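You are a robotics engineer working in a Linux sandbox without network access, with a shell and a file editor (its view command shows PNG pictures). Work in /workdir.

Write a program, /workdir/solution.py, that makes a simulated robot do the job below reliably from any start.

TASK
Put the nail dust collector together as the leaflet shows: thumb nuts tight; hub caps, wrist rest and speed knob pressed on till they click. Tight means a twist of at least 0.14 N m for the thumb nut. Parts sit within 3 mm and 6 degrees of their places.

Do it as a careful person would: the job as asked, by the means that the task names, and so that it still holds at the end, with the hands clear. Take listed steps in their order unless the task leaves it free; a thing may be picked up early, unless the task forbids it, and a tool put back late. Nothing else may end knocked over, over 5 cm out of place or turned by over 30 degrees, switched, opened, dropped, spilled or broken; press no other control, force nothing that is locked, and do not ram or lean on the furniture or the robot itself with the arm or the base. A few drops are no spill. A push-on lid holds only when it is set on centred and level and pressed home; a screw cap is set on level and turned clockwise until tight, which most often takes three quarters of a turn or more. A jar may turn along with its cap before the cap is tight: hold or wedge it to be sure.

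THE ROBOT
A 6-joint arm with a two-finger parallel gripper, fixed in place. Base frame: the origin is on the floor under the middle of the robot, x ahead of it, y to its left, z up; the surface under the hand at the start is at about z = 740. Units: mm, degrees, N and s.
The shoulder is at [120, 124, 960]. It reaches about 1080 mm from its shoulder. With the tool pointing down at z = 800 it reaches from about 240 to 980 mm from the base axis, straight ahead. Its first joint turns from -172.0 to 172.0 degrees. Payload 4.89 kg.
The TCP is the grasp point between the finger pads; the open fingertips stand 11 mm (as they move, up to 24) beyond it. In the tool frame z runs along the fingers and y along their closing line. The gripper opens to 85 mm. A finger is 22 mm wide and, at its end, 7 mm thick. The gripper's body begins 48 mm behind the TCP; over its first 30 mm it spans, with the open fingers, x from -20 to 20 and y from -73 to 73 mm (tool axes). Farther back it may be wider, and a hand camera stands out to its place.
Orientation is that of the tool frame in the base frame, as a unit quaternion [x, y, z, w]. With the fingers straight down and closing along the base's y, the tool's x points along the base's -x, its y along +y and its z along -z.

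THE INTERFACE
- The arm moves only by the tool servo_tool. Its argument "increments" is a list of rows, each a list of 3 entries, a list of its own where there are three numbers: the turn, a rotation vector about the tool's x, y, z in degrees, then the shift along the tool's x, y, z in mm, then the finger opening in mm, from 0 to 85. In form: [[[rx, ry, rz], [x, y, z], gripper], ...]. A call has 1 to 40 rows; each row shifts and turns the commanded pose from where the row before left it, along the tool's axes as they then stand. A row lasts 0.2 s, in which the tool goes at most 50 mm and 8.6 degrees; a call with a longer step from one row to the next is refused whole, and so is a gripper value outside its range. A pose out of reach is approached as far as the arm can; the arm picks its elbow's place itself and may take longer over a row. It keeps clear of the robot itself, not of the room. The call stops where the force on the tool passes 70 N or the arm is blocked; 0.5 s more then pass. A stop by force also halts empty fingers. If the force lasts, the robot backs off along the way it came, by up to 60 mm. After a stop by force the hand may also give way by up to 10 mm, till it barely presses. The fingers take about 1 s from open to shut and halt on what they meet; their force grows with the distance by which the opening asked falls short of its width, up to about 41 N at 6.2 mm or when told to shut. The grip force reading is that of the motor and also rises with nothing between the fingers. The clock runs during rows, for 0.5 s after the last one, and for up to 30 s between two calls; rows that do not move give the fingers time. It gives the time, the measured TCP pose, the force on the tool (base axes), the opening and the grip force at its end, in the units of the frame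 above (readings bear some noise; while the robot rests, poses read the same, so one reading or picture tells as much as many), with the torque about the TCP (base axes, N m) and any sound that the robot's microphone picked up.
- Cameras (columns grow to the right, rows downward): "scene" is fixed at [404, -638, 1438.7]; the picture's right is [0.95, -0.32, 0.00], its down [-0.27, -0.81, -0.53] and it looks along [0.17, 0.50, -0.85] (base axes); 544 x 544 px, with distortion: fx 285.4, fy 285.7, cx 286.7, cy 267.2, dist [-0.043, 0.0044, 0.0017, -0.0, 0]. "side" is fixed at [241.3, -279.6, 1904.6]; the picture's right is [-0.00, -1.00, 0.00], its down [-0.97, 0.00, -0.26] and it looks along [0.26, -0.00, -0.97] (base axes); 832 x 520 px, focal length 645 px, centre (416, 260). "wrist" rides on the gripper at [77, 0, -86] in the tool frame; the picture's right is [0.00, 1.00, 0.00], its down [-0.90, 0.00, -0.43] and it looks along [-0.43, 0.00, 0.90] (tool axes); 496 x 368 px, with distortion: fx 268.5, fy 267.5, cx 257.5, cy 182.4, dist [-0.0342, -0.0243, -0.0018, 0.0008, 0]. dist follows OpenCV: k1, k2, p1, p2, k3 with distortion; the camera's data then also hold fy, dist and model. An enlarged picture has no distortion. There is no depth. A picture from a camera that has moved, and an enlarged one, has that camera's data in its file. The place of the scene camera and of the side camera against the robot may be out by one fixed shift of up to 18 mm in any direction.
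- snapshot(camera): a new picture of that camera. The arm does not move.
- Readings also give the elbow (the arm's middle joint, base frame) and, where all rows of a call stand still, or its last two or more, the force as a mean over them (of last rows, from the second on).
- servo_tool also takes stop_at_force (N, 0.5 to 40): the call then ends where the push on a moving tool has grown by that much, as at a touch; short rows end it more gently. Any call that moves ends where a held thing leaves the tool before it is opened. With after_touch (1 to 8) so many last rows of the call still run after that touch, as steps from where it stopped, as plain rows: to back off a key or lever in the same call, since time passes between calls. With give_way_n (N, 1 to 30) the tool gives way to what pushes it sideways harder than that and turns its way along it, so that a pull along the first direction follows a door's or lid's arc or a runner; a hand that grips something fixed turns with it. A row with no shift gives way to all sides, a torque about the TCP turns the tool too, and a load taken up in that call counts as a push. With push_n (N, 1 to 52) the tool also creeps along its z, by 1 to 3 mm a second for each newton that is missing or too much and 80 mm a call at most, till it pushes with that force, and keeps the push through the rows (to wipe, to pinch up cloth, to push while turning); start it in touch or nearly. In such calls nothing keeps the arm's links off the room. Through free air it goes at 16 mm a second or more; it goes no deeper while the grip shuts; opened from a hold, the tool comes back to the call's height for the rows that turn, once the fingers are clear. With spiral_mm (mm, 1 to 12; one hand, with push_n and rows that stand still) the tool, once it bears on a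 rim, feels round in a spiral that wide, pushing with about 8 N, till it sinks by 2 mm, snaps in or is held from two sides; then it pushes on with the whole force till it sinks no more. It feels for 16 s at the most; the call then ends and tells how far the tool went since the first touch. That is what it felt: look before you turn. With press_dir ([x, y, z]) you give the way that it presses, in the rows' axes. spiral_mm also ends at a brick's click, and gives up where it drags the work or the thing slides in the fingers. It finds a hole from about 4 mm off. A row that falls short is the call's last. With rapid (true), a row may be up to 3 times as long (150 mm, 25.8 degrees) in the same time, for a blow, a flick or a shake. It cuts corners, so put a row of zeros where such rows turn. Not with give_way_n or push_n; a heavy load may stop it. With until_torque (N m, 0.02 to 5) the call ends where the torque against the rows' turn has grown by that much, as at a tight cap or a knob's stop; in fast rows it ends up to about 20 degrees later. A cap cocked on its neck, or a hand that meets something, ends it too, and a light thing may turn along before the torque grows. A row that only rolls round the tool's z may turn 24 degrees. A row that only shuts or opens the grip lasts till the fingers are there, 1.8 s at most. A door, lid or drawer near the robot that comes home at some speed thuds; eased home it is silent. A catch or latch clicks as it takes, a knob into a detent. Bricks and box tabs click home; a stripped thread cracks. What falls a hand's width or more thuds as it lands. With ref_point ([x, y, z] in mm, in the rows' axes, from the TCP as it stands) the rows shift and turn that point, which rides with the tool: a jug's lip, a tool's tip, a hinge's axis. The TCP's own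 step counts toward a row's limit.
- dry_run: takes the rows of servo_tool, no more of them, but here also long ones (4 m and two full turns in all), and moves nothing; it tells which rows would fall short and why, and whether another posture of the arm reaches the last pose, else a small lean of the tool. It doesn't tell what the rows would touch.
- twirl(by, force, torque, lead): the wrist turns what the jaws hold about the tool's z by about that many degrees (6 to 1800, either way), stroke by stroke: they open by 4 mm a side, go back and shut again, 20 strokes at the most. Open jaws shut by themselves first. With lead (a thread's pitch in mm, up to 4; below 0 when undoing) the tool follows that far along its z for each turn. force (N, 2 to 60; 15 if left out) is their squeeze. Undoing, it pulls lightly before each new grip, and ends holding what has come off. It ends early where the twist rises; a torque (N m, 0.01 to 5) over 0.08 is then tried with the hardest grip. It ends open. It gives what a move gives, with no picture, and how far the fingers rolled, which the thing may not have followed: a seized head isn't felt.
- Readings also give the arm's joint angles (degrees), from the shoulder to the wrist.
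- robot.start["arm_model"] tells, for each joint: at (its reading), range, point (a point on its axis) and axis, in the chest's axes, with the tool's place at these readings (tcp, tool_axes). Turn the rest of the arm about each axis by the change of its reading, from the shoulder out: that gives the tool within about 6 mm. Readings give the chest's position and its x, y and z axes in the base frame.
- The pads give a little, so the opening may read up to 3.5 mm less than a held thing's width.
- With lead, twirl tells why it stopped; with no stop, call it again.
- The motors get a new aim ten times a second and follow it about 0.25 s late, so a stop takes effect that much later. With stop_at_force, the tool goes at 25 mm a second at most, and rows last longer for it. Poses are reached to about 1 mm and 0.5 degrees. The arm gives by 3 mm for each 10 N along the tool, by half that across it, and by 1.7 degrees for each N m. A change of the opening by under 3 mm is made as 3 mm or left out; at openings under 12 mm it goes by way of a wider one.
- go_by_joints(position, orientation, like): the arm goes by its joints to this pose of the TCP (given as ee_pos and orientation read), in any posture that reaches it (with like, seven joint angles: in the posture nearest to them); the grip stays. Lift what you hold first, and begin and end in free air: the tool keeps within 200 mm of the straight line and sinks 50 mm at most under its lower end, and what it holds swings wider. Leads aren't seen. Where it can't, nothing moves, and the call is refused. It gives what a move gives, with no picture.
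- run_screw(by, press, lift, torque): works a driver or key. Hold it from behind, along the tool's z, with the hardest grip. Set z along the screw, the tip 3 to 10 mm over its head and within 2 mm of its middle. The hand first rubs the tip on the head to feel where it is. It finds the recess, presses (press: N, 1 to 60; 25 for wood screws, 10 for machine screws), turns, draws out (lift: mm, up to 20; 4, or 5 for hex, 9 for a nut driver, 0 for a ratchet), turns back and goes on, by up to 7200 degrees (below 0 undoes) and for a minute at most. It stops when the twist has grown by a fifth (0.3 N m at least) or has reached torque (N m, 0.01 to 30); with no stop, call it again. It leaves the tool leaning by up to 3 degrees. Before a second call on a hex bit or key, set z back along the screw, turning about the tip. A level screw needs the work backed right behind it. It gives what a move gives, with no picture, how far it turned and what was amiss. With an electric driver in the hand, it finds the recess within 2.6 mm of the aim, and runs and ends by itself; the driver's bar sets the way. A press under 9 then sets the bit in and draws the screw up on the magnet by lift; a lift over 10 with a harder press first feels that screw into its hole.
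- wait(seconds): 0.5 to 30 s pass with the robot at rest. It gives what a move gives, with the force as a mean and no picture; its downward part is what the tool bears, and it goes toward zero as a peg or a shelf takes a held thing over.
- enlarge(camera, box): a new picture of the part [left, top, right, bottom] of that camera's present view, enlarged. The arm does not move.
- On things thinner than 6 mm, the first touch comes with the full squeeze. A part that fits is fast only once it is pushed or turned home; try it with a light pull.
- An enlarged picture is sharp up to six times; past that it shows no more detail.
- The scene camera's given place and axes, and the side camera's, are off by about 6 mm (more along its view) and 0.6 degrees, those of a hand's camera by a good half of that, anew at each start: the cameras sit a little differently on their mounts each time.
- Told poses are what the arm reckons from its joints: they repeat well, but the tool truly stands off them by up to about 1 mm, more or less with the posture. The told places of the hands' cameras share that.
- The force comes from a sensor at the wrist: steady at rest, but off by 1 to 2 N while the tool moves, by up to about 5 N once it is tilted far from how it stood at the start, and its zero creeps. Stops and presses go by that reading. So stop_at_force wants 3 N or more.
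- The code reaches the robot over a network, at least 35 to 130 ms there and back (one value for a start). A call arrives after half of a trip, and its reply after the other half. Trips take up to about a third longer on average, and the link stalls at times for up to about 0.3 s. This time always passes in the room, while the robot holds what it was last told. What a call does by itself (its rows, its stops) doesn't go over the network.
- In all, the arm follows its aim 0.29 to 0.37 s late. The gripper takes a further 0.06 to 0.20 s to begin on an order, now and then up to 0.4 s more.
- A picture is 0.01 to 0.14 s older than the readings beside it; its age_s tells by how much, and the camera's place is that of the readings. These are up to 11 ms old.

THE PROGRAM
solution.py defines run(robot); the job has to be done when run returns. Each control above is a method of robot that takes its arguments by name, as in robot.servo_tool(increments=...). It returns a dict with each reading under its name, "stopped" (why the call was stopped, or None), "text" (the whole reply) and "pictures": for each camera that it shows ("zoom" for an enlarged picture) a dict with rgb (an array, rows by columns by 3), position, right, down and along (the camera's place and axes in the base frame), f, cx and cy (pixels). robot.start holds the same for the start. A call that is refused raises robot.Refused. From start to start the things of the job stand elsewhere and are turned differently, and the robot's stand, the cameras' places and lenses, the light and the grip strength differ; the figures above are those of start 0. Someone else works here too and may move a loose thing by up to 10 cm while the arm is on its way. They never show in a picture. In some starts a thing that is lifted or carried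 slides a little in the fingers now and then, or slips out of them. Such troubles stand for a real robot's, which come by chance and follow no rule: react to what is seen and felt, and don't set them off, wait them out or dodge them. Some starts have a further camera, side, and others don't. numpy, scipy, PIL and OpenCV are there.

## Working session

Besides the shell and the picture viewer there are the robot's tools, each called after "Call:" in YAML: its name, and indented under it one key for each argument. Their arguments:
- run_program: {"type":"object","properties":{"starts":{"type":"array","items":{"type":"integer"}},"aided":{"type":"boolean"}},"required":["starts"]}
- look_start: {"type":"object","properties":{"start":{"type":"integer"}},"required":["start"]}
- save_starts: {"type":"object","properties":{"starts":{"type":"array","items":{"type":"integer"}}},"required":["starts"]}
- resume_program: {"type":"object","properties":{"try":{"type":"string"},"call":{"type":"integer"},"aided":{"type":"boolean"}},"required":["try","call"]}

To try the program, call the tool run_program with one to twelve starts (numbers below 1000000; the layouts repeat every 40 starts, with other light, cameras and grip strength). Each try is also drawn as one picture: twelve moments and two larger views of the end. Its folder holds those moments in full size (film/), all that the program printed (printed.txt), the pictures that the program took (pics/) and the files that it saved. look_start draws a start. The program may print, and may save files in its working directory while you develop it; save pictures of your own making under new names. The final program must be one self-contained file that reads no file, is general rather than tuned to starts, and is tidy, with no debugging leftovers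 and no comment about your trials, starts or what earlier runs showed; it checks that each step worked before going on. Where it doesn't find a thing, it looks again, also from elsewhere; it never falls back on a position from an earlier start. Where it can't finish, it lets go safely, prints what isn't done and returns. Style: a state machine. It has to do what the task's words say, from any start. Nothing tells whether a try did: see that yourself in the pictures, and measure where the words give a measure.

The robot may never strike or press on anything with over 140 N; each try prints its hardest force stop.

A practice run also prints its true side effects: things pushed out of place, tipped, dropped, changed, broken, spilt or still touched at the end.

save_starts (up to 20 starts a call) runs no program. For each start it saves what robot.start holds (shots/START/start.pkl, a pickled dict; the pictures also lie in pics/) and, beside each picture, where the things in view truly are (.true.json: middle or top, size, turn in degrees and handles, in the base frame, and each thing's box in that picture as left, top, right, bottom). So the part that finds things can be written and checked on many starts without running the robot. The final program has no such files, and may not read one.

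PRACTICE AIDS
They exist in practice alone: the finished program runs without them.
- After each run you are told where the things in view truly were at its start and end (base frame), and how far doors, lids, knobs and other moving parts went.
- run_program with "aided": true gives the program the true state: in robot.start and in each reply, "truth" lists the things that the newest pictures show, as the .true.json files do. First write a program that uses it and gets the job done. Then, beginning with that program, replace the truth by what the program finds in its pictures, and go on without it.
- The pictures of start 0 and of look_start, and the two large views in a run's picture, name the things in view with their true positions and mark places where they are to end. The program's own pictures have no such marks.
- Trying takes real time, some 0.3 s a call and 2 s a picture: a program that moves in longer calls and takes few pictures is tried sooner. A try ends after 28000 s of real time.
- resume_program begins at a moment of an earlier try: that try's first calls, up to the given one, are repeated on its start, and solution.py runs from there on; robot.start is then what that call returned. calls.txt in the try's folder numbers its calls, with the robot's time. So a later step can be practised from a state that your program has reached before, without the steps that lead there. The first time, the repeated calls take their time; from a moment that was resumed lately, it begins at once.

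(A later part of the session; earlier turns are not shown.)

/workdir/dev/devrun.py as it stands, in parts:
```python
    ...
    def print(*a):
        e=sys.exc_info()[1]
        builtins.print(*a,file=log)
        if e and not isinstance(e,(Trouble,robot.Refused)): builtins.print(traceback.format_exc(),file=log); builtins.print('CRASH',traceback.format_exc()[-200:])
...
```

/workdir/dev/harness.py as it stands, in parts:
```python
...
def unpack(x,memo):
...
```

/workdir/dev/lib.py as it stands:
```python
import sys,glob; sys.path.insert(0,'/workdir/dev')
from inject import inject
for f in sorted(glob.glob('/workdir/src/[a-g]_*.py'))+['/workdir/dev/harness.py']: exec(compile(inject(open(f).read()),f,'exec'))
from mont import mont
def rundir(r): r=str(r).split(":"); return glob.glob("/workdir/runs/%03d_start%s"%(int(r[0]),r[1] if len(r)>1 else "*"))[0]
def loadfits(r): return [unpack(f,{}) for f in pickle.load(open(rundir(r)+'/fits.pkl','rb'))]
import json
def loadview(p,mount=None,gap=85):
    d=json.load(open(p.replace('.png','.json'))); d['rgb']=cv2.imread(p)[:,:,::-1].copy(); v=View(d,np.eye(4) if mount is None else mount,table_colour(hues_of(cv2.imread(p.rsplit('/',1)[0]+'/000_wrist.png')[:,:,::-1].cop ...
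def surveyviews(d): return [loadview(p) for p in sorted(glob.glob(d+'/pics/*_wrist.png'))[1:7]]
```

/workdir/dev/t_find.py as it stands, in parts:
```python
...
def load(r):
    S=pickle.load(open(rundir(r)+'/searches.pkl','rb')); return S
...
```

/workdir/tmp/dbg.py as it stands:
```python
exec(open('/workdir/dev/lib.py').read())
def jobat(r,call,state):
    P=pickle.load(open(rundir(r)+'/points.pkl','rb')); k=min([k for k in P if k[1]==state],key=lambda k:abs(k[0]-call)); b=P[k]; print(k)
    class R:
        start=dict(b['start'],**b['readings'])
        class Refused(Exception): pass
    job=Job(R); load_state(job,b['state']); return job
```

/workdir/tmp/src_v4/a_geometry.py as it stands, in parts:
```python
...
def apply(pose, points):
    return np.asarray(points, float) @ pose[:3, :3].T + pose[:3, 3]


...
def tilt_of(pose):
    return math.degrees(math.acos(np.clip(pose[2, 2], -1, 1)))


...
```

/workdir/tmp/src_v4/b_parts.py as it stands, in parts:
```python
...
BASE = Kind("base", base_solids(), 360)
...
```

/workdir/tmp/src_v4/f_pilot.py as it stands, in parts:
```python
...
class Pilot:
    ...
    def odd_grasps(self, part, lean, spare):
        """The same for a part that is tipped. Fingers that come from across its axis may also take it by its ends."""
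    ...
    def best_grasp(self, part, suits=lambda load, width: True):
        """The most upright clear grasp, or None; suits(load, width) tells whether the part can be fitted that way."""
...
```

Call:
run_program:
  starts: [72,73,74,75,76,77,78,79,80,81,82,83]

```text
start 72: the program ran to its end; ended at 1649 s after 459 calls; force stops 0; side effects: none; picture: runs/024_start72/film.png
truly, at the start (base frame, mm): dust collector base middle [557.0, -324.0, 794.0], turned -85.0 degrees; fan motor middle [408.0, -193.0, 766.0], turned -124.0 degrees; fan rotor middle [528.0, -564.0, 749.0], turned -1.0 degrees; fan motor middle [417.0, -425.0, 766.0], turned 34.0 degrees; fan rotor middle [501.0, -675.0, 749.0], turned -158.0 degrees; fan duct middle [778.0, 17.0, 781.0], turned 13.0 degrees; pleated filter middle [565.0, -36.0, 751.0], turned -85.0 degrees; grille middle [689.0, -591.0, 748.0], turned -91.0 degrees; hub cap middle [698.0, -380.0, 746.0], turned 70.0 degrees; hub cap middle [394.0, -540.0, 746.0], turned -132.0 degrees; thumb nut middle [680.0, -100.0, 746.0], turned -82.0 degrees; thumb nut middle [711.0, -288.0, 746.0], turned 19.0 degrees; thumb nut middle [686.0, -144.0, 746.0], turned 180.0 degrees; thumb nut middle [797.0, -534.0, 746.0], turned -65.0 degrees; wrist rest middle [398.0, -57.0, 767.0], turned -91.0 degrees; speed knob middle [463.0, -485.0, 748.0], turned -180.0 degrees
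truly, at the end (base frame, mm): dust collector base middle [558.0, -322.0, 794.0], turned -86.0 degrees; fan motor middle [588.0, -366.0, 778.0], turned -85.0 degrees; fan rotor middle [588.0, -366.0, 787.0], turned 5.0 degrees; fan motor middle [581.0, -275.0, 778.0], turned 94.0 degrees; fan rotor middle [581.0, -275.0, 787.0], turned -132.0 degrees; fan duct middle [585.0, -320.0, 793.0], turned -86.0 degrees; pleated filter middle [584.0, -320.0, 823.0], turned -86.0 degrees; grille middle [585.0, -320.0, 843.0], turned -85.0 degrees; hub cap middle [581.0, -275.0, 803.0], turned 71.0 degrees; hub cap middle [588.0, -366.0, 803.0], turned -106.0 degrees; thumb nut middle [625.0, -427.0, 844.0], turned -167.0 degrees; thumb nut middle [608.0, -209.0, 844.0], turned -22.0 degrees; thumb nut middle [544.0, -214.0, 844.0], turned 132.0 degrees; thumb nut middle [561.0, -431.0, 844.0], turned -106.0 degrees; wrist rest middle [495.0, -302.0, 801.0], turned -86.0 degrees; speed knob middle [504.0, -415.0, 782.0], turned -100.0 degrees
carry: the fan rotor slipped out of the fingers
align: the fan rotor has moved in the fingers
pick: the fingers didn't close on the hub cap
The dust collector is put together.

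start 73: the program ran to its end; ended at 1440 s after 386 calls; force stops 0; side effects: none; picture: runs/024_start73/film.png
truly, at the start (base frame, mm): dust collector base middle [510.0, -386.0, 794.0], turned -90.0 degrees; fan motor middle [499.0, -183.0, 766.0], turned -48.0 degrees; fan rotor middle [493.0, -604.0, 749.0], turned -91.0 degrees; fan motor middle [363.0, -518.0, 766.0], turned 43.0 degrees; fan rotor middle [437.0, -739.0, 749.0], turned 36.0 degrees; fan duct middle [731.0, -37.0, 781.0], turned 6.0 degrees; pleated filter middle [510.0, -22.0, 751.0], turned -77.0 degrees; grille middle [628.0, -652.0, 748.0], turned -88.0 degrees; hub cap middle [613.0, -225.0, 746.0], turned 119.0 degrees; hub cap middle [448.0, -207.0, 746.0], turned 178.0 degrees; thumb nut middle [728.0, -600.0, 746.0], turned -18.0 degrees; thumb nut middle [729.0, -173.0, 746.0], turned -60.0 degrees; thumb nut middle [647.0, -299.0, 746.0], turned -17.0 degrees; thumb nut middle [532.0, -743.0, 746.0], turned 50.0 degrees; wrist rest middle [402.0, -79.0, 767.0], turned -89.0 degrees; speed knob middle [365.0, -613.0, 748.0], turned 0.0 degrees
truly, at the end (base frame, mm): dust collector base middle [511.0, -385.0, 794.0], turned -91.0 degrees; fan motor middle [537.0, -431.0, 778.0], turned 0.0 degrees; fan rotor middle [537.0, -431.0, 787.0], turned -81.0 degrees; fan motor middle [538.0, -339.0, 778.0], turned 89.0 degrees; fan rotor middle [538.0, -339.0, 787.0], turned 68.0 degrees; fan duct middle [537.0, -385.0, 793.0], turned -91.0 degrees; pleated filter middle [537.0, -385.0, 823.0], turned -91.0 degrees; grille middle [537.0, -384.0, 843.0], turned -91.0 degrees; hub cap middle [538.0, -339.0, 803.0], turned 84.0 degrees; hub cap middle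 [537.0, -431.0, 803.0], turned 164.0 degrees; thumb nut middle [505.0, -494.0, 844.0], turned -68.0 degrees; thumb nut middle [507.0, -276.0, 844.0], turned -108.0 degrees; thumb nut middle [569.0, -494.0, 844.0], turned -115.0 degrees; thumb nut middle [571.0, -276.0, 844.0], turned 43.0 degrees; wrist rest middle [450.0, -359.0, 801.0], turned -90.0 degrees; speed knob middle [449.0, -472.0, 782.0], turned -54.0 degrees
The dust collector is put together.

start 74: the program ran to its end; ended at 1589 s after 426 calls; force stops 0; side effects: none; picture: runs/024_start74/film.png
truly, at the start (base frame, mm): dust collector base middle [644.0, -376.0, 794.0], turned -98.0 degrees; fan motor middle [457.0, -272.0, 766.0], turned -76.0 degrees; fan rotor middle [468.0, -663.0, 749.0], turned -23.0 degrees; fan motor middle [429.0, -476.0, 766.0], turned -106.0 degrees; fan rotor middle [470.0, -770.0, 749.0], turned 177.0 degrees; fan duct middle [684.0, -63.0, 781.0], turned -96.0 degrees; pleated filter middle [533.0, -130.0, 751.0], turned -81.0 degrees; grille middle [687.0, -680.0, 748.0], turned -92.0 degrees; hub cap middle [498.0, -443.0, 746.0], turned -86.0 degrees; hub cap middle [457.0, -580.0, 746.0], turned 162.0 degrees; thumb nut middle [789.0, -287.0, 746.0], turned 67.0 degrees; thumb nut middle [788.0, -468.0, 746.0], turned -110.0 degrees; thumb nut middle [437.0, -531.0, 746.0], turned 175.0 degrees; thumb nut middle [802.0, -624.0, 746.0], turned -30.0 degrees; wrist rest middle [418.0, -122.0, 767.0], turned 94.0 degrees; speed knob middle [476.0, -394.0, 748.0], turned -113.0 degrees
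truly, at the end (base frame, mm): dust collector base middle [645.0, -375.0, 794.0], turned -98.0 degrees; fan motor middle [665.0, -424.0, 778.0], turned -98.0 degrees; fan rotor middle [664.0, -425.0, 787.0], turned 8.0 degrees; fan motor middle [677.0, -333.0, 778.0], turned -98.0 degrees; fan rotor middle [677.0, -333.0, 787.0], turned -153.0 degrees; fan duct middle [672.0, -379.0, 793.0], turned -98.0 degrees; pleated filter middle [672.0, -379.0, 823.0], turned -98.0 degrees; grille middle [671.0, -379.0, 843.0], turned -98.0 degrees; hub cap middle [665.0, -424.0, 803.0], turned -63.0 degrees; hub cap middle [677.0, -333.0, 803.0], turned -178.0 degrees; thumb nut middle [718.0, -275.0, 844.0], turned 35.0 degrees; thumb nut middle [624.0, -482.0, 844.0], turned -159.0 degrees; thumb nut middle [688.0, -491.0, 844.0], turned 141.0 degrees; thumb nut middle [655.0, -267.0, 844.0], turned 27.0 degrees; wrist rest middle [587.0, -342.0, 801.0], turned 82.0 degrees; speed knob middle [572.0, -454.0, 782.0], turned -105.0 degrees
pick: the fingers didn't close on the fan duct
The dust collector is put together.

start 75: the program ran to its end; ended at 1510 s after 399 calls; force stops 0; side effects: none; picture: runs/024_start75/film.png
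truly, at the start (base frame, mm): dust collector base middle [594.0, -438.0, 794.0], turned 90.0 degrees; fan motor middle [380.0, -272.0, 766.0], turned 10.0 degrees; fan rotor middle [557.0, -647.0, 749.0], turned -101.0 degrees; fan motor middle [401.0, -491.0, 766.0], turned 87.0 degrees; fan rotor middle [498.0, -806.0, 749.0], turned 8.0 degrees; fan duct middle [727.0, -149.0, 781.0], turned -110.0 degrees; pleated filter middle [562.0, -114.0, 751.0], turned -98.0 degrees; grille middle [687.0, -746.0, 748.0], turned -89.0 degrees; hub cap middle [384.0, -546.0, 746.0], turned -29.0 degrees; hub cap middle [419.0, -649.0, 746.0], turned -6.0 degrees; thumb nut middle [457.0, -242.0, 746.0], turned 102.0 degrees; thumb nut middle [749.0, -575.0, 746.0], turned 137.0 degrees; thumb nut middle [535.0, -255.0, 746.0], turned 22.0 degrees; thumb nut middle [764.0, -364.0, 746.0], turned 14.0 degrees; wrist rest middle [430.0, -105.0, 767.0], turned 94.0 degrees; speed knob middle [749.0, -474.0, 748.0], turned -32.0 degrees
truly, at the end (base frame, mm): dust collector base middle [589.0, -437.0, 794.0], turned 89.0 degrees; fan rotor middle [563.0, -391.0, 787.0], turned -88.0 degrees; fan motor middle [562.0, -483.0, 778.0], turned 89.0 degrees; fan rotor middle [562.0, -483.0, 787.0], turned 15.0 degrees; fan duct middle [562.0, -437.0, 793.0], turned -91.0 degrees; pleated filter middle [563.0, -437.0, 823.0], turned -91.0 degrees; grille middle [562.0, -436.0, 843.0], turned 89.0 degrees; hub cap middle [563.0, -391.0, 803.0], turned -10.0 degrees; hub cap middle [562.0, -483.0, 803.0], turned 4.0 degrees; thumb nut middle [531.0, -327.0, 844.0], turned 43.0 degrees; thumb nut middle [595.0, -328.0, 844.0], turned 109.0 degrees; thumb nut middle [593.0,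 -546.0, 844.0], turned -20.0 degrees; thumb nut middle [529.0, -545.0, 844.0], turned -43.0 degrees; wrist rest middle [650.0, -463.0, 801.0], turned 89.0 degrees; speed knob middle [651.0, -350.0, 782.0], turned -79.0 degrees; leaflet middle [926.0, -432.0, 873.0], turned -92.0 degrees
check: the wrist rest doesn't sit in its place
The dust collector is put together.

start 76: the program ran to its end; ended at 1528 s after 446 calls; force stops 0; side effects: none; picture: runs/024_start76/film.png
truly, at the start (base frame, mm): dust collector base middle [704.0, -310.0, 794.0], turned -90.0 degrees; fan motor middle [505.0, -265.0, 766.0], turned -26.0 degrees; fan rotor middle [619.0, -542.0, 749.0], turned -67.0 degrees; fan motor middle [579.0, -433.0, 766.0], turned 88.0 degrees; fan rotor middle [645.0, -694.0, 749.0], turned 8.0 degrees; fan duct middle [779.0, -31.0, 781.0], turned -82.0 degrees; pleated filter middle [642.0, -57.0, 751.0], turned -85.0 degrees; grille middle [908.0, -642.0, 748.0], turned 165.0 degrees; hub cap middle [861.0, -333.0, 746.0], turned -37.0 degrees; hub cap middle [522.0, -487.0, 746.0], turned 135.0 degrees; thumb nut middle [877.0, -181.0, 746.0], turned -169.0 degrees; thumb nut middle [574.0, -382.0, 746.0], turned -10.0 degrees; thumb nut middle [843.0, -403.0, 746.0], turned -157.0 degrees; thumb nut middle [775.0, -472.0, 746.0], turned -22.0 degrees; wrist rest middle [524.0, -102.0, 767.0], turned 110.0 degrees; speed knob middle [748.0, -547.0, 748.0], turned -109.0 degrees
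truly, at the end (base frame, mm): dust collector base middle [705.0, -310.0, 794.0], turned -90.0 degrees; fan motor middle [732.0, -356.0, 778.0], turned 0.0 degrees; fan rotor middle [731.0, -356.0, 787.0], turned -51.0 degrees; fan motor middle [732.0, -264.0, 778.0], turned 90.0 degrees; fan rotor middle [732.0, -265.0, 787.0], turned 46.0 degrees; fan duct middle [732.0, -310.0, 793.0], turned -90.0 degrees; pleated filter middle [732.0, -311.0, 823.0], turned -90.0 degrees; grille middle [732.0, -310.0, 843.0], turned 90.0 degrees; hub cap middle [732.0, -264.0, 803.0], turned -34.0 degrees; hub cap middle [732.0, -356.0, 803.0], turned 153.0 degrees; thumb nut middle [764.0, -201.0, 844.0], turned -81.0 degrees; thumb nut middle [764.0, -419.0, 844.0], turned -55.0 degrees; thumb nut middle [700.0, -419.0, 844.0], turned 163.0 degrees; thumb nut middle [700.0, -201.0, 844.0], turned -57.0 degrees; wrist rest middle [644.0, -285.0, 801.0], turned 90.0 degrees; speed knob middle [644.0, -398.0, 782.0], turned -142.0 degrees
The dust collector is put together.

start 77: the program ran to its end; ended at 1482 s after 395 calls; force stops 0; side effects: none; picture: runs/024_start77/film.png
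truly, at the start (base frame, mm): dust collector base middle [589.0, -376.0, 794.0], turned -87.0 degrees; fan motor middle [387.0, -39.0, 766.0], turned 82.0 degrees; fan rotor middle [603.0, -564.0, 749.0], turned -82.0 degrees; fan motor middle [410.0, -283.0, 766.0], turned -14.0 degrees; fan rotor middle [491.0, -741.0, 749.0], turned -4.0 degrees; fan duct middle [725.0, -125.0, 781.0], turned -87.0 degrees; pleated filter middle [595.0, -98.0, 751.0], turned 97.0 degrees; grille middle [747.0, -701.0, 748.0], turned -14.0 degrees; hub cap middle [466.0, -596.0, 746.0], turned -92.0 degrees; hub cap middle [395.0, -475.0, 746.0], turned -95.0 degrees; thumb nut middle [393.0, -340.0, 746.0], turned -4.0 degrees; thumb nut middle [723.0, -285.0, 746.0], turned 172.0 degrees; thumb nut middle [708.0, -580.0, 746.0], turned -37.0 degrees; thumb nut middle [441.0, -526.0, 746.0], turned -113.0 degrees; wrist rest middle [463.0, -133.0, 767.0], turned -78.0 degrees; speed knob middle [747.0, -518.0, 748.0], turned 111.0 degrees
truly, at the end (base frame, mm): dust collector base middle [589.0, -376.0, 794.0], turned -87.0 degrees; fan motor middle [619.0, -421.0, 778.0], turned 93.0 degrees; fan rotor middle [618.0, -421.0, 787.0], turned -69.0 degrees; fan motor middle [614.0, -329.0, 778.0], turned 3.0 degrees; fan rotor middle [614.0, -329.0, 787.0], turned 19.0 degrees; fan duct middle [616.0, -374.0, 793.0], turned -87.0 degrees; pleated filter middle [616.0, -375.0, 823.0], turned 93.0 degrees; grille middle [617.0, -375.0, 843.0], turned 93.0 degrees; hub cap middle [614.0, -329.0, 803.0], turned -76.0 degrees; hub cap middle [619.0, -421.0, 803.0], turned -79.0 degrees; thumb nut middle [654.0, -482.0, 844.0], turned -59.0 degrees; thumb nut middle [642.0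, -264.0, 844.0], turned 136.0 degrees; thumb nut middle [590.0, -485.0, 844.0], turned -64.0 degrees; thumb nut middle [578.0, -268.0, 844.0], turned -134.0 degrees; wrist rest middle [527.0, -354.0, 801.0], turned -87.0 degrees; speed knob middle [533.0, -467.0, 782.0], turned -172.0 degrees
The dust collector is put together.

start 78: the program ran to its end; ended at 1550 s after 417 calls; force stops 0; side effects: none; picture: runs/024_start78/film.png
truly, at the start (base frame, mm): dust collector base middle [605.0, -471.0, 794.0], turned -92.0 degrees; fan motor middle [736.0, -447.0, 766.0], turned -27.0 degrees; fan rotor middle [451.0, -545.0, 749.0], turned 165.0 degrees; fan motor middle [398.0, -434.0, 766.0], turned 98.0 degrees; fan rotor middle [517.0, -766.0, 749.0], turned 154.0 degrees; fan duct middle [723.0, -209.0, 781.0], turned 76.0 degrees; pleated filter middle [551.0, -158.0, 751.0], turned -92.0 degrees; grille middle [680.0, -816.0, 748.0], turned 110.0 degrees; hub cap middle [472.0, -465.0, 746.0], turned 125.0 degrees; hub cap middle [408.0, -664.0, 746.0], turned 100.0 degrees; thumb nut middle [794.0, -617.0, 746.0], turned 81.0 degrees; thumb nut middle [824.0, -723.0, 746.0], turned 149.0 degrees; thumb nut middle [789.0, -367.0, 746.0], turned 2.0 degrees; thumb nut middle [729.0, -508.0, 746.0], turned -69.0 degrees; wrist rest middle [430.0, -184.0, 767.0], turned -112.0 degrees; speed knob middle [464.0, -302.0, 748.0], turned -122.0 degrees
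truly, at the end (base frame, mm): dust collector base middle [605.0, -470.0, 794.0], turned -92.0 degrees; fan motor middle [634.0, -425.0, 778.0], turned -2.0 degrees; fan rotor middle [632.0, -517.0, 787.0], turned -172.0 degrees; fan motor middle [631.0, -517.0, 778.0], turned 88.0 degrees; fan rotor middle [634.0, -425.0, 787.0], turned 169.0 degrees; fan duct middle [633.0, -471.0, 793.0], turned 88.0 degrees; pleated filter middle [633.0, -472.0, 823.0], turned -92.0 degrees; grille middle [633.0, -472.0, 843.0], turned 89.0 degrees; hub cap middle [631.0, -517.0, 803.0], turned 145.0 degrees; hub cap middle [634.0, -425.0, 803.0], turned 127.0 degrees; thumb nut middle [667.0, -363.0, 844.0], turned 155.0 degrees; thumb nut middle [597.0, -579.0, 844.0], turned 115.0 degrees; thumb nut middle [661.0, -581.0, 844.0], turned -75.0 degrees; thumb nut middle [603.0, -361.0, 844.0], turned -97.0 degrees; wrist rest middle [545.0, -444.0, 801.0], turned -92.0 degrees; speed knob middle [542.0, -556.0, 782.0], turned -64.0 degrees
The dust collector is put together.

start 79: the program ran to its end; ended at 1730 s after 488 calls; force stops 0; side effects: none; picture: runs/024_start79/film.png
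truly, at the start (base frame, mm): dust collector base middle [620.0, -337.0, 794.0], turned -89.0 degrees; fan motor middle [491.0, -407.0, 766.0], turned -70.0 degrees; fan rotor middle [512.0, -604.0, 749.0], turned 176.0 degrees; fan motor middle [428.0, -283.0, 766.0], turned -108.0 degrees; fan rotor middle [458.0, -737.0, 749.0], turned -119.0 degrees; fan duct middle [683.0, -50.0, 781.0], turned 87.0 degrees; pleated filter middle [522.0, -101.0, 751.0], turned 96.0 degrees; grille middle [749.0, -669.0, 748.0], turned -5.0 degrees; hub cap middle [798.0, -424.0, 746.0], turned -29.0 degrees; hub cap middle [506.0, -527.0, 746.0], turned -27.0 degrees; thumb nut middle [802.0, -288.0, 746.0], turned 176.0 degrees; thumb nut middle [420.0, -346.0, 746.0], turned 26.0 degrees; thumb nut middle [787.0, -339.0, 746.0], turned 168.0 degrees; thumb nut middle [594.0, -566.0, 746.0], turned 38.0 degrees; wrist rest middle [393.0, -125.0, 767.0], turned 108.0 degrees; speed knob middle [662.0, -515.0, 748.0], turned 71.0 degrees
truly, at the end (base frame, mm): dust collector base middle [622.0, -336.0, 794.0], turned -89.0 degrees; fan motor middle [648.0, -291.0, 778.0], turned 1.0 degrees; fan rotor middle [649.0, -383.0, 787.0], turned -153.0 degrees; fan motor middle [649.0, -382.0, 778.0], turned -89.0 degrees; fan rotor middle [648.0, -291.0, 787.0], turned -97.0 degrees; fan duct middle [649.0, -336.0, 793.0], turned 90.0 degrees; pleated filter middle [648.0, -336.0, 823.0], turned 90.0 degrees; grille middle [649.0, -335.0, 843.0], turned 91.0 degrees; hub cap middle [648.0, -291.0, 803.0], turned -27.0 degrees; hub cap middle [649.0, -382.0, 803.0], turned -8.0 degrees; thumb nut middle [680.0, -227.0, 844.0], turned 132.0 degrees; thumb nut middle [682.0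, -445.0, 844.0], turned -22.0 degrees; thumb nut middle [618.0, -445.0, 844.0], turned 113.0 degrees; thumb nut middle [616.0, -227.0, 844.0], turned 29.0 degrees; wrist rest middle [560.0, -312.0, 801.0], turned 90.0 degrees; speed knob middle [562.0, -425.0, 782.0], turned -7.0 degrees
pick: the fingers didn't close on the fan motor
insert: the fan motor doesn't go in
carry: the fan motor slipped out of the fingers
The dust collector is put together.

start 80: the program ran to its end; ended at 1513 s after 406 calls; force stops 0; side effects: none; picture: runs/024_start80/film.png
truly, at the start (base frame, mm): dust collector base middle [654.0, -260.0, 794.0], turned -90.0 degrees; fan motor middle [598.0, -469.0, 766.0], turned -139.0 degrees; fan rotor middle [754.0, -468.0, 749.0], turned -81.0 degrees; fan motor middle [440.0, -167.0, 766.0], turned -150.0 degrees; fan rotor middle [496.0, -561.0, 749.0], turned -51.0 degrees; fan duct middle [790.0, 94.0, 781.0], turned -120.0 degrees; pleated filter middle [607.0, -25.0, 751.0], turned -94.0 degrees; grille middle [783.0, -653.0, 748.0], turned -45.0 degrees; hub cap middle [736.0, -53.0, 746.0], turned 155.0 degrees; hub cap middle [507.0, -144.0, 746.0], turned -61.0 degrees; thumb nut middle [805.0, -332.0, 746.0], turned 128.0 degrees; thumb nut middle [827.0, -500.0, 746.0], turned -60.0 degrees; thumb nut middle [789.0, -284.0, 746.0], turned 4.0 degrees; thumb nut middle [774.0, -211.0, 746.0], turned 174.0 degrees; wrist rest middle [478.0, -11.0, 767.0], turned 66.0 degrees; speed knob middle [517.0, -338.0, 748.0], turned -137.0 degrees
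truly, at the end (base frame, mm): dust collector base middle [654.0, -262.0, 794.0], turned -91.0 degrees; fan motor middle [682.0, -216.0, 778.0], turned -91.0 degrees; fan rotor middle [681.0, -216.0, 787.0], turned -72.0 degrees; fan motor middle [681.0, -308.0, 778.0], turned -91.0 degrees; fan rotor middle [681.0, -307.0, 787.0], turned -21.0 degrees; fan duct middle [681.0, -262.0, 793.0], turned -91.0 degrees; pleated filter middle [681.0, -261.0, 823.0], turned -92.0 degrees; grille middle [682.0, -263.0, 843.0], turned -91.0 degrees; hub cap middle [682.0, -216.0, 803.0], turned 141.0 degrees; hub cap middle [681.0, -308.0, 803.0], turned -62.0 degrees; thumb nut middle [714.0, -153.0, 844.0], turned 103.0 degrees; thumb nut middle [648.0, -371.0, 844.0], turned -105.0 degrees; thumb nut middle [650.0, -153.0, 844.0], turned -23.0 degrees; thumb nut middle [712.0, -371.0, 844.0], turned 121.0 degrees; wrist rest middle [593.0, -236.0, 801.0], turned 89.0 degrees; speed knob middle [592.0, -349.0, 782.0], turned -109.0 degrees
The dust collector is put together.

start 81: the program ran to its end; ended at 1427 s after 380 calls; force stops 0; side effects: none; picture: runs/024_start81/film.png
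truly, at the start (base frame, mm): dust collector base middle [647.0, -305.0, 794.0], turned -75.0 degrees; fan motor middle [402.0, -445.0, 766.0], turned -75.0 degrees; fan rotor middle [443.0, -575.0, 749.0], turned -55.0 degrees; fan motor middle [553.0, -505.0, 766.0], turned -36.0 degrees; fan rotor middle [504.0, -733.0, 749.0], turned -148.0 degrees; fan duct middle [701.0, -50.0, 781.0], turned 91.0 degrees; pleated filter middle [554.0, -5.0, 751.0], turned -85.0 degrees; grille middle [685.0, -619.0, 748.0], turned -87.0 degrees; hub cap middle [443.0, -238.0, 746.0], turned 103.0 degrees; hub cap middle [502.0, -360.0, 746.0], turned -63.0 degrees; thumb nut middle [785.0, -132.0, 746.0], turned -150.0 degrees; thumb nut middle [502.0, -310.0, 746.0], turned -25.0 degrees; thumb nut middle [595.0, -585.0, 746.0], turned -23.0 degrees; thumb nut middle [797.0, -568.0, 746.0], turned -101.0 degrees; wrist rest middle [415.0, -111.0, 767.0], turned 52.0 degrees; speed knob middle [434.0, -294.0, 748.0], turned 138.0 degrees
truly, at the end (base frame, mm): dust collector base middle [647.0, -304.0, 794.0], turned -75.0 degrees; fan motor middle [685.0, -342.0, 778.0], turned -75.0 degrees; fan rotor middle [685.0, -342.0, 787.0], turned -20.0 degrees; fan motor middle [661.0, -253.0, 778.0], turned 15.0 degrees; fan rotor middle [661.0, -253.0, 787.0], turned -108.0 degrees; fan duct middle [673.0, -298.0, 793.0], turned 105.0 degrees; pleated filter middle [674.0, -297.0, 823.0], turned -75.0 degrees; grille middle [674.0, -298.0, 843.0], turned -75.0 degrees; hub cap middle [685.0, -342.0, 803.0], turned 119.0 degrees; hub cap middle [661.0, -253.0, 803.0], turned -48.0 degrees; thumb nut middle [614.0, -200.0, 844.0], turned 169.0 degrees; thumb nut middle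 [732.0, -395.0, 844.0], turned -64.0 degrees; thumb nut middle [676.0, -184.0, 844.0], turned -37.0 degrees; thumb nut middle [670.0, -411.0, 844.0], turned 170.0 degrees; wrist rest middle [582.0, -296.0, 801.0], turned 105.0 degrees; speed knob middle [611.0, -405.0, 782.0], turned -158.0 degrees
The dust collector is put together.

start 82: the program ran to its end; ended at 1388 s after 381 calls; force stops 0; side effects: none; picture: runs/024_start82/film.png
truly, at the start (base frame, mm): dust collector base middle [655.0, -314.0, 794.0], turned -104.0 degrees; fan motor middle [441.0, -121.0, 766.0], turned -180.0 degrees; fan rotor middle [631.0, -554.0, 749.0], turned -18.0 degrees; fan motor middle [490.0, -332.0, 766.0], turned 111.0 degrees; fan rotor middle [495.0, -661.0, 749.0], turned -141.0 degrees; fan duct middle [727.0, -18.0, 781.0], turned -86.0 degrees; pleated filter middle [602.0, -45.0, 751.0], turned -90.0 degrees; grille middle [812.0, -607.0, 748.0], turned -104.0 degrees; hub cap middle [816.0, -368.0, 746.0], turned -56.0 degrees; hub cap middle [822.0, -327.0, 746.0], turned 149.0 degrees; thumb nut middle [817.0, -203.0, 746.0], turned -66.0 degrees; thumb nut middle [505.0, -189.0, 746.0], turned 0.0 degrees; thumb nut middle [819.0, -16.0, 746.0], turned -143.0 degrees; thumb nut middle [819.0, -445.0, 746.0], turned -24.0 degrees; wrist rest middle [507.0, -78.0, 767.0], turned -95.0 degrees; speed knob middle [454.0, -392.0, 748.0], turned 177.0 degrees
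truly, at the end (base frame, mm): dust collector base middle [654.0, -314.0, 794.0], turned -105.0 degrees; fan motor middle [668.0, -366.0, 778.0], turned 165.0 degrees; fan rotor middle [692.0, -277.0, 787.0], turned 2.0 degrees; fan motor middle [692.0, -277.0, 778.0], turned 165.0 degrees; fan rotor middle [668.0, -366.0, 787.0], turned -123.0 degrees; fan duct middle [680.0, -321.0, 793.0], turned -105.0 degrees; pleated filter middle [680.0, -321.0, 823.0], turned -105.0 degrees; grille middle [681.0, -321.0, 843.0], turned 75.0 degrees; hub cap middle [692.0, -277.0, 803.0], turned -59.0 degrees; hub cap middle [668.0, -366.0, 803.0], turned 137.0 degrees; thumb nut middle [739.0, -224.0, 844.0], turned -102.0 degrees; thumb nut middle [684.0, -435.0, 844.0], turned -62.0 degrees; thumb nut middle [677.0, -208.0, 844.0], turned 176.0 degrees; thumb nut middle [622.0, -419.0, 844.0], turned -68.0 degrees; wrist rest middle [602.0, -275.0, 801.0], turned -105.0 degrees; speed knob middle [573.0, -384.0, 782.0], turned 113.0 degrees
The dust collector is put together.

start 83: the program ran to its end; ended at 1503 s after 389 calls; force stops 0; side effects: none; picture: runs/024_start83/film.png
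truly, at the start (base frame, mm): dust collector base middle [588.0, -385.0, 794.0], turned -94.0 degrees; fan motor middle [444.0, -298.0, 766.0], turned -143.0 degrees; fan rotor middle [537.0, -610.0, 749.0], turned -87.0 degrees; fan motor middle [448.0, -610.0, 766.0], turned 112.0 degrees; fan rotor middle [463.0, -750.0, 749.0], turned 56.0 degrees; fan duct middle [680.0, -110.0, 781.0], turned -91.0 degrees; pleated filter middle [544.0, -138.0, 751.0], turned -89.0 degrees; grille middle [679.0, -795.0, 748.0], turned -147.0 degrees; hub cap middle [456.0, -413.0, 746.0], turned 88.0 degrees; hub cap middle [737.0, -467.0, 746.0], turned -44.0 degrees; thumb nut middle [674.0, -560.0, 746.0], turned -28.0 degrees; thumb nut middle [786.0, -281.0, 746.0], turned 165.0 degrees; thumb nut middle [735.0, -358.0, 746.0], turned -50.0 degrees; thumb nut middle [731.0, -510.0, 746.0], turned -80.0 degrees; wrist rest middle [431.0, -89.0, 767.0], turned -68.0 degrees; speed knob middle [395.0, -399.0, 748.0], turned -10.0 degrees
truly, at the end (base frame, mm): dust collector base middle [587.0, -385.0, 794.0], turned -94.0 degrees; fan motor middle [611.0, -433.0, 778.0], turned -94.0 degrees; fan rotor middle [611.0, -434.0, 787.0], turned -76.0 degrees; fan motor middle [617.0, -342.0, 778.0], turned 176.0 degrees; fan rotor middle [617.0, -342.0, 787.0], turned 78.0 degrees; fan duct middle [614.0, -387.0, 793.0], turned -94.0 degrees; pleated filter middle [614.0, -387.0, 823.0], turned -94.0 degrees; grille middle [614.0, -387.0, 843.0], turned -94.0 degrees; hub cap middle [611.0, -433.0, 803.0], turned 96.0 degrees; hub cap middle [617.0, -342.0, 803.0], turned -48.0 degrees; thumb nut middle [654.0, -281.0, 844.0], turned -137.0 degrees; thumb nut middle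 [590.0, -276.0, 844.0], turned 135.0 degrees; thumb nut middle [638.0, -498.0, 844.0], turned 172.0 degrees; thumb nut middle [574.0, -494.0, 844.0], turned -111.0 degrees; wrist rest middle [528.0, -356.0, 801.0], turned -94.0 degrees; speed knob middle [520.0, -469.0, 782.0], turned -56.0 degrees
The dust collector is put together.
```

View /workdir/runs/024_start75/film.png

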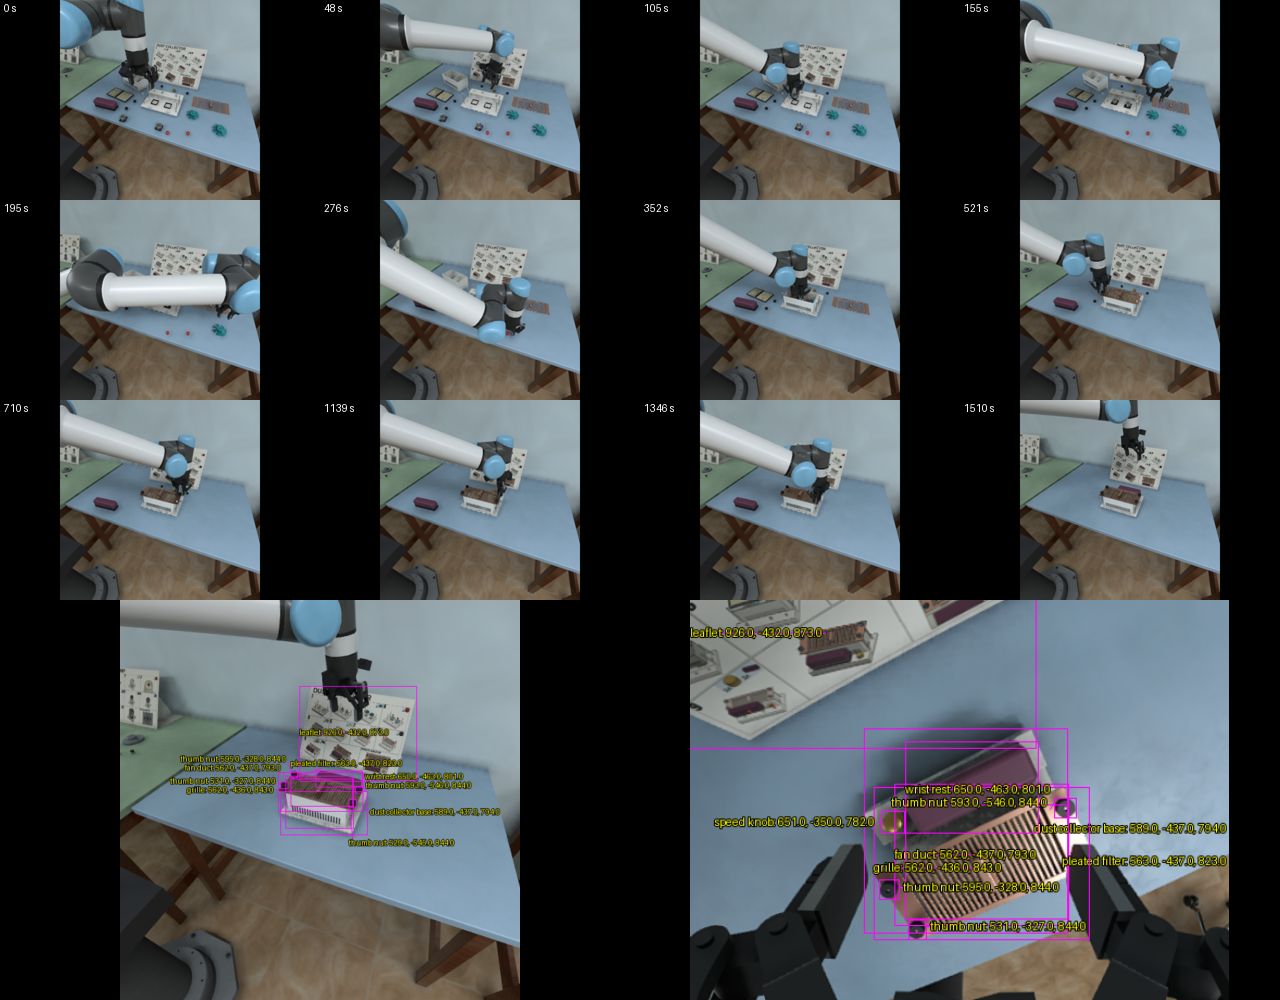

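```bash
cd /workdir; tail -42 runs/024_start75/calls.txt | cut -c1-200; python dev/short.py 22:69 470 520 | cut -c1-400; ls runs/024_start75/pics | tail -14
```

```text
358 1409.0 s servo_tool
359 1409.0 s enlarge
360 1409.1 s snapshot
361 1414.8 s servo_tool
362 1416.2 s servo_tool
363 1416.5 s enlarge
364 1418.4 s servo_tool
365 1424.0 s servo_tool
366 1425.5 s servo_tool
367 1425.6 s enlarge
368 1427.7 s servo_tool
369 1435.2 s servo_tool
370 1435.3 s enlarge
371 1435.6 s snapshot
372 1436.8 s servo_tool
373 1440.8 s servo_tool
374 1442.9 s servo_tool
375 1445.7 s servo_tool
376 1447.7 s servo_tool
377 1465.7 s servo_tool
378 1467.6 s servo_tool
379 1469.0 s servo_tool
380 1471.8 s servo_tool
381 1473.8 s servo_tool
382 1475.6 s servo_tool
383 1478.4 s servo_tool
384 1478.4 s enlarge
385 1478.5 s snapshot
386 1480.2 s servo_tool
387 1482.4 s servo_tool
388 1483.8 s servo_tool
389 1486.6 s servo_tool
390 1486.6 s snapshot
391 1489.9 s servo_tool
392 1490.0 s snapshot
393 1493.2 s servo_tool
394 1493.3 s snapshot
395 1500.5 s servo_tool
396 1500.6 s snapshot
397 1504.0 s servo_tool
398 1504.1 s snapshot
399 1510.0 s servo_tool
 <TOUCH h1.6> |press height 1.6 <push30  h-3.3> <push4  h-3.2> |release height -3.2 < h snap> |check
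#478 wrist rest t=1686 |locate |pick |carry |align mv[0.1 -0 -5.1 -0 0.1 -0] |insert <TOUCH h10.2> <push10  h1.2> <push4  h1.2> |press height 1.2 <push30  h-0.4 snap> <push4  h-0.4> |release height -0.4 |check f135 q.28 ERR[4.9 -9.5 -0.1 y0.3 t0] mv[1.3 3.7 -1 -2.6 -0.9 -0.6] ERR[-0.1 -8.4 -1 y0.3 t0]
  !! check: the wrist rest doesn't sit in its place |recover |search
#515 t=1758 |finish |report
  !! The dust collector is put together.
434_zoom.json
434_zoom.png
435_wrist.json
435_wrist.png
440_wrist.json
440_wrist.png
442_wrist.json
442_wrist.png
445_wrist.json
445_wrist.png
447_wrist.json
447_wrist.png
449_wrist.json
449_wrist.png
```

```bash
cd /workdir; cat > tmp/capreach.py <<'E'
exec(open('/workdir/tmp/dbg.py').read())
for s in (20,24,27,31,34,39):
    r='23:%d'%s
    job=jobat(r,10000,'locate'); p=job.part; P=job.pilot
    things=job.scene.things(but=p); t0=time.time()
    out=[]
    for lean in range(0,181,15):
        for g in P.odd_grasps(p,lean,6):
            room=min(P.room(q,things,g.opening) for q in (g.pose,g.above))
            out.append((room,lean,g.width,180-tilt_of(g.pose),g.flaw,g))
    out.sort(key=lambda o:-o[0])
    print(s,len(out),'%.0fs'%(time.time()-t0),[tuple(round(float(v),1) for v in o[:5]) for o in out[:4]], 'now',P.best_grasp(p) is not None)
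E
python tmp/capreach.py
```

```text
(306, 'locate')
20 724 17s [(0.6, 90.0, 18.0, 16.7, 5.4), (-0.2, 105.0, 18.0, 22.9, 2.4), (-0.2, 105.0, 18.0, 22.9, 2.4), (-0.3, 90.0, 18.0, 16.7, 5.4)] now False
(377, 'locate')
24 674 8s [(-1.0, 90.0, 13.0, 35.7, 5.5), (-1.1, 120.0, 18.0, 36.0, 3.4), (-1.2, 90.0, 13.0, 35.7, 2.5), (-1.2, 90.0, 13.0, 35.7, 5.5)] now False
(397, 'locate')
27 528 3s [(30.0, 0.0, 18.0, 0.0, 2.5), (30.0, 0.0, 18.0, 0.0, -3.0), (30.0, 0.0, 18.0, 0.0, 0.0), (30.0, 0.0, 18.0, 0.0, -0.5)] now True
(301, 'locate')
31 743 9s [(-0.6, 90.0, 13.0, 32.6, 7.0), (-0.6, 90.0, 13.0, 32.6, 7.0), (-0.6, 90.0, 13.0, 17.6, 4.5), (-0.6, 90.0, 13.0, 17.6, 7.0)] now False
(276, 'locate')
34 716 11s [(0.9, 75.0, 18.0, 9.5, -2.9), (0.9, 75.0, 18.0, 9.5, -2.9), (0.8, 60.0, 18.0, 28.0, 5.0), (0.4, 75.0, 18.0, 17.1, 5.0)] now False
(303, 'locate')
39 702 6s [(0.2, 90.0, 13.0, 6.1, 4.7), (-0.2, 90.0, 13.0, 6.1, 1.7), (-0.4, 90.0, 13.0, 6.1, 7.2), (-0.5, 90.0, 13.0, 6.1, 4.7)] now False
```

```bash
cd /workdir; python dev/short.py 23:37 26 120 | cut -c1-1500; python dev/short.py 23:27 50 160 | cut -c1-1200; cat dev/t_find.py; cat dev/showsettle.py
```

```text
 |inventory st15/15
  !! PLAN [(0, 'late'), (1, None), (2, None), (3, 'late'), (4, 'late'), (5, 'late'), (13, 'late'), (14, 'side')]
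#26 fan motor t=46 |locate |pick |carry
  !! CHAOS late fan motor
  !! carry: dropped |recover |search st7/8
  !! settle0 fan motor n=6 at [ 561. -360. 788.] -> None true tilt 97 err [-32.3 -33.8 19.9] 93:0.08/0.46 93:0.05/0.44 10:0.08/0.56 17s
  !! settle1 fan motor n=6 at [ 549. -304. 772.] -> None true tilt 97 err [-44. 22.3 4. ] 83:0.10/0.60 67:0.07/0.66 6:0.13/0.56 36s
  !! settle2 fan motor n=6 at [ 684. -219. 816.] -> None true tilt 97 err [ 91.2 106.8 47.7] 91:0.10/0.13 110:0.09/0.18 26:0.03/0.47 17s st7/8
  !! settle3 fan motor n=6 at [ 548. -327. 771.] -> None true tilt 97 err [-44.8 -1.1 3.4] 82:0.37/0.64 91:0.11/0.49 5:0.16/0.61 19s
  !! settle4 fan motor n=6 at [ 683. -219. 815.] -> None true tilt 97 err [ 90.3 106.8 46.9] 91:0.12/0.20 78:0.12/0.22 23:0.04/0.56 42s
  !! settle5 fan motor n=6 at [ 684. -144. 796.] -> None true tilt 97 err [ 90.7 182.4 27.7] 89:0.12/0.21 95:0.10/0.27 30:0.05/0.51 47s st7/8
  !! settle6 fan motor n=6 at [ 548. -336. 769.] -> None true tilt 97 err [-45. -9.8 1.2] 82:0.37/0.64 62:0.12/0.73 11:0.14/0.61 29s
  !! settle7 fan motor n=6 at [ 680. -209. 810.] -> None true tilt 97 err [ 86.7 117.3 41.6] 108:0.17/0.61 94:0.10/0.17 41:0.10/0.46 22s
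  !! settle8 fan motor n=6 at [ 683. -128. 788.] -> None true tilt 97 err [ 89.9 197.8 19.7] 98:0.09/0.28 96:0.09/0.52 24:0.07/0.57 29s

#58 fan motor t=145 |locate |pick g(60 32 50 -0.4 41)
  !! pick: the fingers didn't close on the fan motor |recover |search st7/8
  !! settle1 fan motor n=6 at [ 664. -401. 772.] -> None true tilt 97 err [-45.1 -2.6 3.8] 82:0.42/0.65 100:0.09/0.40 16:0.15/0.62 18s
  !! settle2 fan motor n=5 at [ 665. -401. 810.] -> None true tilt 97 err [-43.9 -3.2 41.8] 85:0.23/0.67 68:0.10/0.71 10:0.09/0.56 23s st7/8
  !! settle3 fan motor n=6 at [ 670. -385. 772.] -> None true tilt 97 err [-39.4 12.9 4. ] 81:0.38/0.67 94:0.13/0.51 10:0.12/0.52 45s
  !! settle4 fan motor n=5 at [ 814. -196. 803.] -> None true tilt 97 err [105.1 202.5 35.5] 79:0.09/0.09 75:0.08/0.15 24:0.04/0.56 31s st7/8
  !! settle5 fan motor n=6 at [ 667. -400. 771.] -> tilt 82 z 13 true tilt 97 err [-43.1 -8.1 6.4] 82:0.43/0.65 82:0.42/0.65 82:0.42/0.65 29s
#154 fan motor t=477 |locate |pick g(60 32 50 5.0 26) |set_down lean 60
"""t_find.py RUN:START/IDX ...  or RUN:START (lists)"""
exec(open('/workdir/dev/lib.py').read())
def load(r):
    S=pickle.load(open(rundir(r)+'/searches.pkl','rb')); return S
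def work(a):
    r,i=a.split('/'); d=unpack(load(r)[int(i)],{}); sc=Scene(); vars(sc).update({k:v for k,v in d['scene'].items() if k!='things'}); patch=d['patch']; known=sc.things()
    start=unpack(pickle.load(open(rundir(r)+'/points.pkl','rb')).popitem()[1]['state'],{})
    H=pickle.load(open(rundir(r)+'/history.pkl','rb')); T=[x for n,h in H if d['call']-14<=n<=d['call'] for x in h]; T0=[x for n,h in H if n<26 for x in h]
    for t in truth_things(T0):
        x=nearest_truth(T,t.kind,t.middle)
        if t.kind is not BASE and (not x or norm(x['centre']-t.middle)<3) and not any(k.kind is t.kind and norm(k.place-t.place)<9 for k in known) and (x or t.kind.radius>45): known.append(t)
    scout=object.__new__(Scout); scout.scene=sc; out=''
    for kind in set(scout.missing()):
        c=[x for x in T if NAMES.get(x['name']) and globals()[NAMES[x['name']]] is kind and not any(k.kind is kind and norm(k.middle-x['centre'])<8 for k in known)]
        low, high = np.subtract(patch[0][:2], patch[1]), np.add(patch[0][:2], patch[1]); t0=time.time()
        b=Block(d['views'],known,kind,(*low,TABLE_Z),(*high,TABLE_Z+130+kind.height),np.clip(kind.radius/20+3.5,4,7)); out+='%s %s true %s:'%(a,kind.name,c and (c[-1]['centre'],c[-1]['tilt']))
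        for n in range(3):
            s,g=max((b.guess(tilt) for tilt in tilts(kind)),key=lambda p:p[0]); out+=' [%.2f t%.0f e%s]'%(s,tilt_of(g.pose),'%.0f'%norm(g.middle-c[-1]['centre']) if c else g.middle.round()); b.rule_out(g.middle)
        out+=' %.0fs\n'%(time.time()-t0)
    return out.rstrip()
if __name__=='__main__':
  if '/' not in sys.argv[1]:
    for r in sys.argv[1:]: print(r,[(i,s['call'],len(s['views'])) for i,s in enumerate(load(r))])
  else:
    for o in multiprocessing.Pool(2).imap(work,sys.argv[1:]): print(o,flush=True)
"""showsettle.py NVIEWS RUN:START/IDX[r] ... (r = refit)"""
exec(open('/workdir/dev/lib.py').read())
ims=[];L=[];C={}; n=int(sys.argv[1])
for a in sys.argv[2:]:
    r,i=a.split('/')
    if r not in C: C[r]=pickle.load(open(rundir(r)+'/settles.pkl','rb'))
    f=unpack(C[r][int(i.strip('rn'))],{}); t=f['result']
    if i.endswith('r'):
        DEBUG.clear(); t=settle(f['views'],f['kind'],f['middle'],f['known']); print(a,t and tilt_of(t.pose),f['truth'] and f['truth']['tilt'],' '.join('%d:%.2f/%.2f s%.1f m%.0f'%(d[0],d[2],d[4][1],d[3],d[4][0]) for d in sorted(DEBUG,key=lambda d:-d[4][0])[:3])); t=t or max(DEBUG,key=lambda d:d[4][0])[-1]
    for v in f['views'][::2 if n<4 else 1][:n]: ims.append(cv2.resize(overlay(v,t,f['known']) if t and not i.endswith('n') else v.rgb,None,fx=.6,fy=.6,interpolation=cv2.INTER_AREA)); L.append(a)
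mont(ims,4 if n!=3 else 6,'/workdir/tmp/a.png',labels=L,scale=1)
```

```bash
cd /workdir; python dev/showsettle.py 3 23:37/1n 23:37/3r 23:27/1r 23:27/5; cat > tmp/m.py <<'E'
exec(open('/workdir/tmp/dbg.py').read())
for r,i in (('23:37',3),('23:27',1),('23:27',0),('23:39',0)):
    d=unpack(pickle.load(open(rundir(r)+'/settles.pkl','rb'))[i],{})
    base=[t for t in d['known'] if t.kind is BASE][0]
    print(r,apply(inv(base.pose),d['truth']['centre']).round(),apply(inv(base.pose),d['middle']).round(),d['truth'])
E
python tmp/m.py
```

```text
23:37/3r None 97 82:0.37/0.64 s-2.7 m72 82:0.37/0.64 s-2.7 m70 82:0.37/0.64 s-2.7 m70
23:27/1r None 97 82:0.42/0.65 s-3.5 m93 82:0.42/0.65 s-3.5 m92 81:0.40/0.65 s-3.8 m80
23:37 [-50.   6.  28.] [-52. -39.  32.] {'name': 'fan motor', 'centre': [593.0, -326.0, 768.0], 'size': [36.0, 36.0, 52.0], 'yaw': 100.0, 'tilt': 97, 'foot_top_z': [747.0, 789.0]}
23:27 [38.  5. 28.] [ 40. -40.  32.] {'name': 'fan motor', 'centre': [709.0, -398.0, 768.0], 'size': [36.0, 36.0, 52.0], 'yaw': 10.0, 'tilt': 97, 'foot_top_z': [747.0, 789.0]}
23:27 [40.  5. 28.] [41.  5. 40.] {'name': 'fan motor', 'centre': [709.0, -400.0, 768.0], 'size': [36.0, 36.0, 52.0], 'yaw': 11.0, 'tilt': 97, 'foot_top_z': [747.0, 789.0]}
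23:39 [38.  3. 28.] [37.  2. 28.] {'name': 'fan motor', 'centre': [624.0, -374.0, 768.0], 'size': [36.0, 36.0, 52.0], 'yaw': -158.0, 'tilt': 97, 'foot_top_z': [747.0, 789.0]}
```

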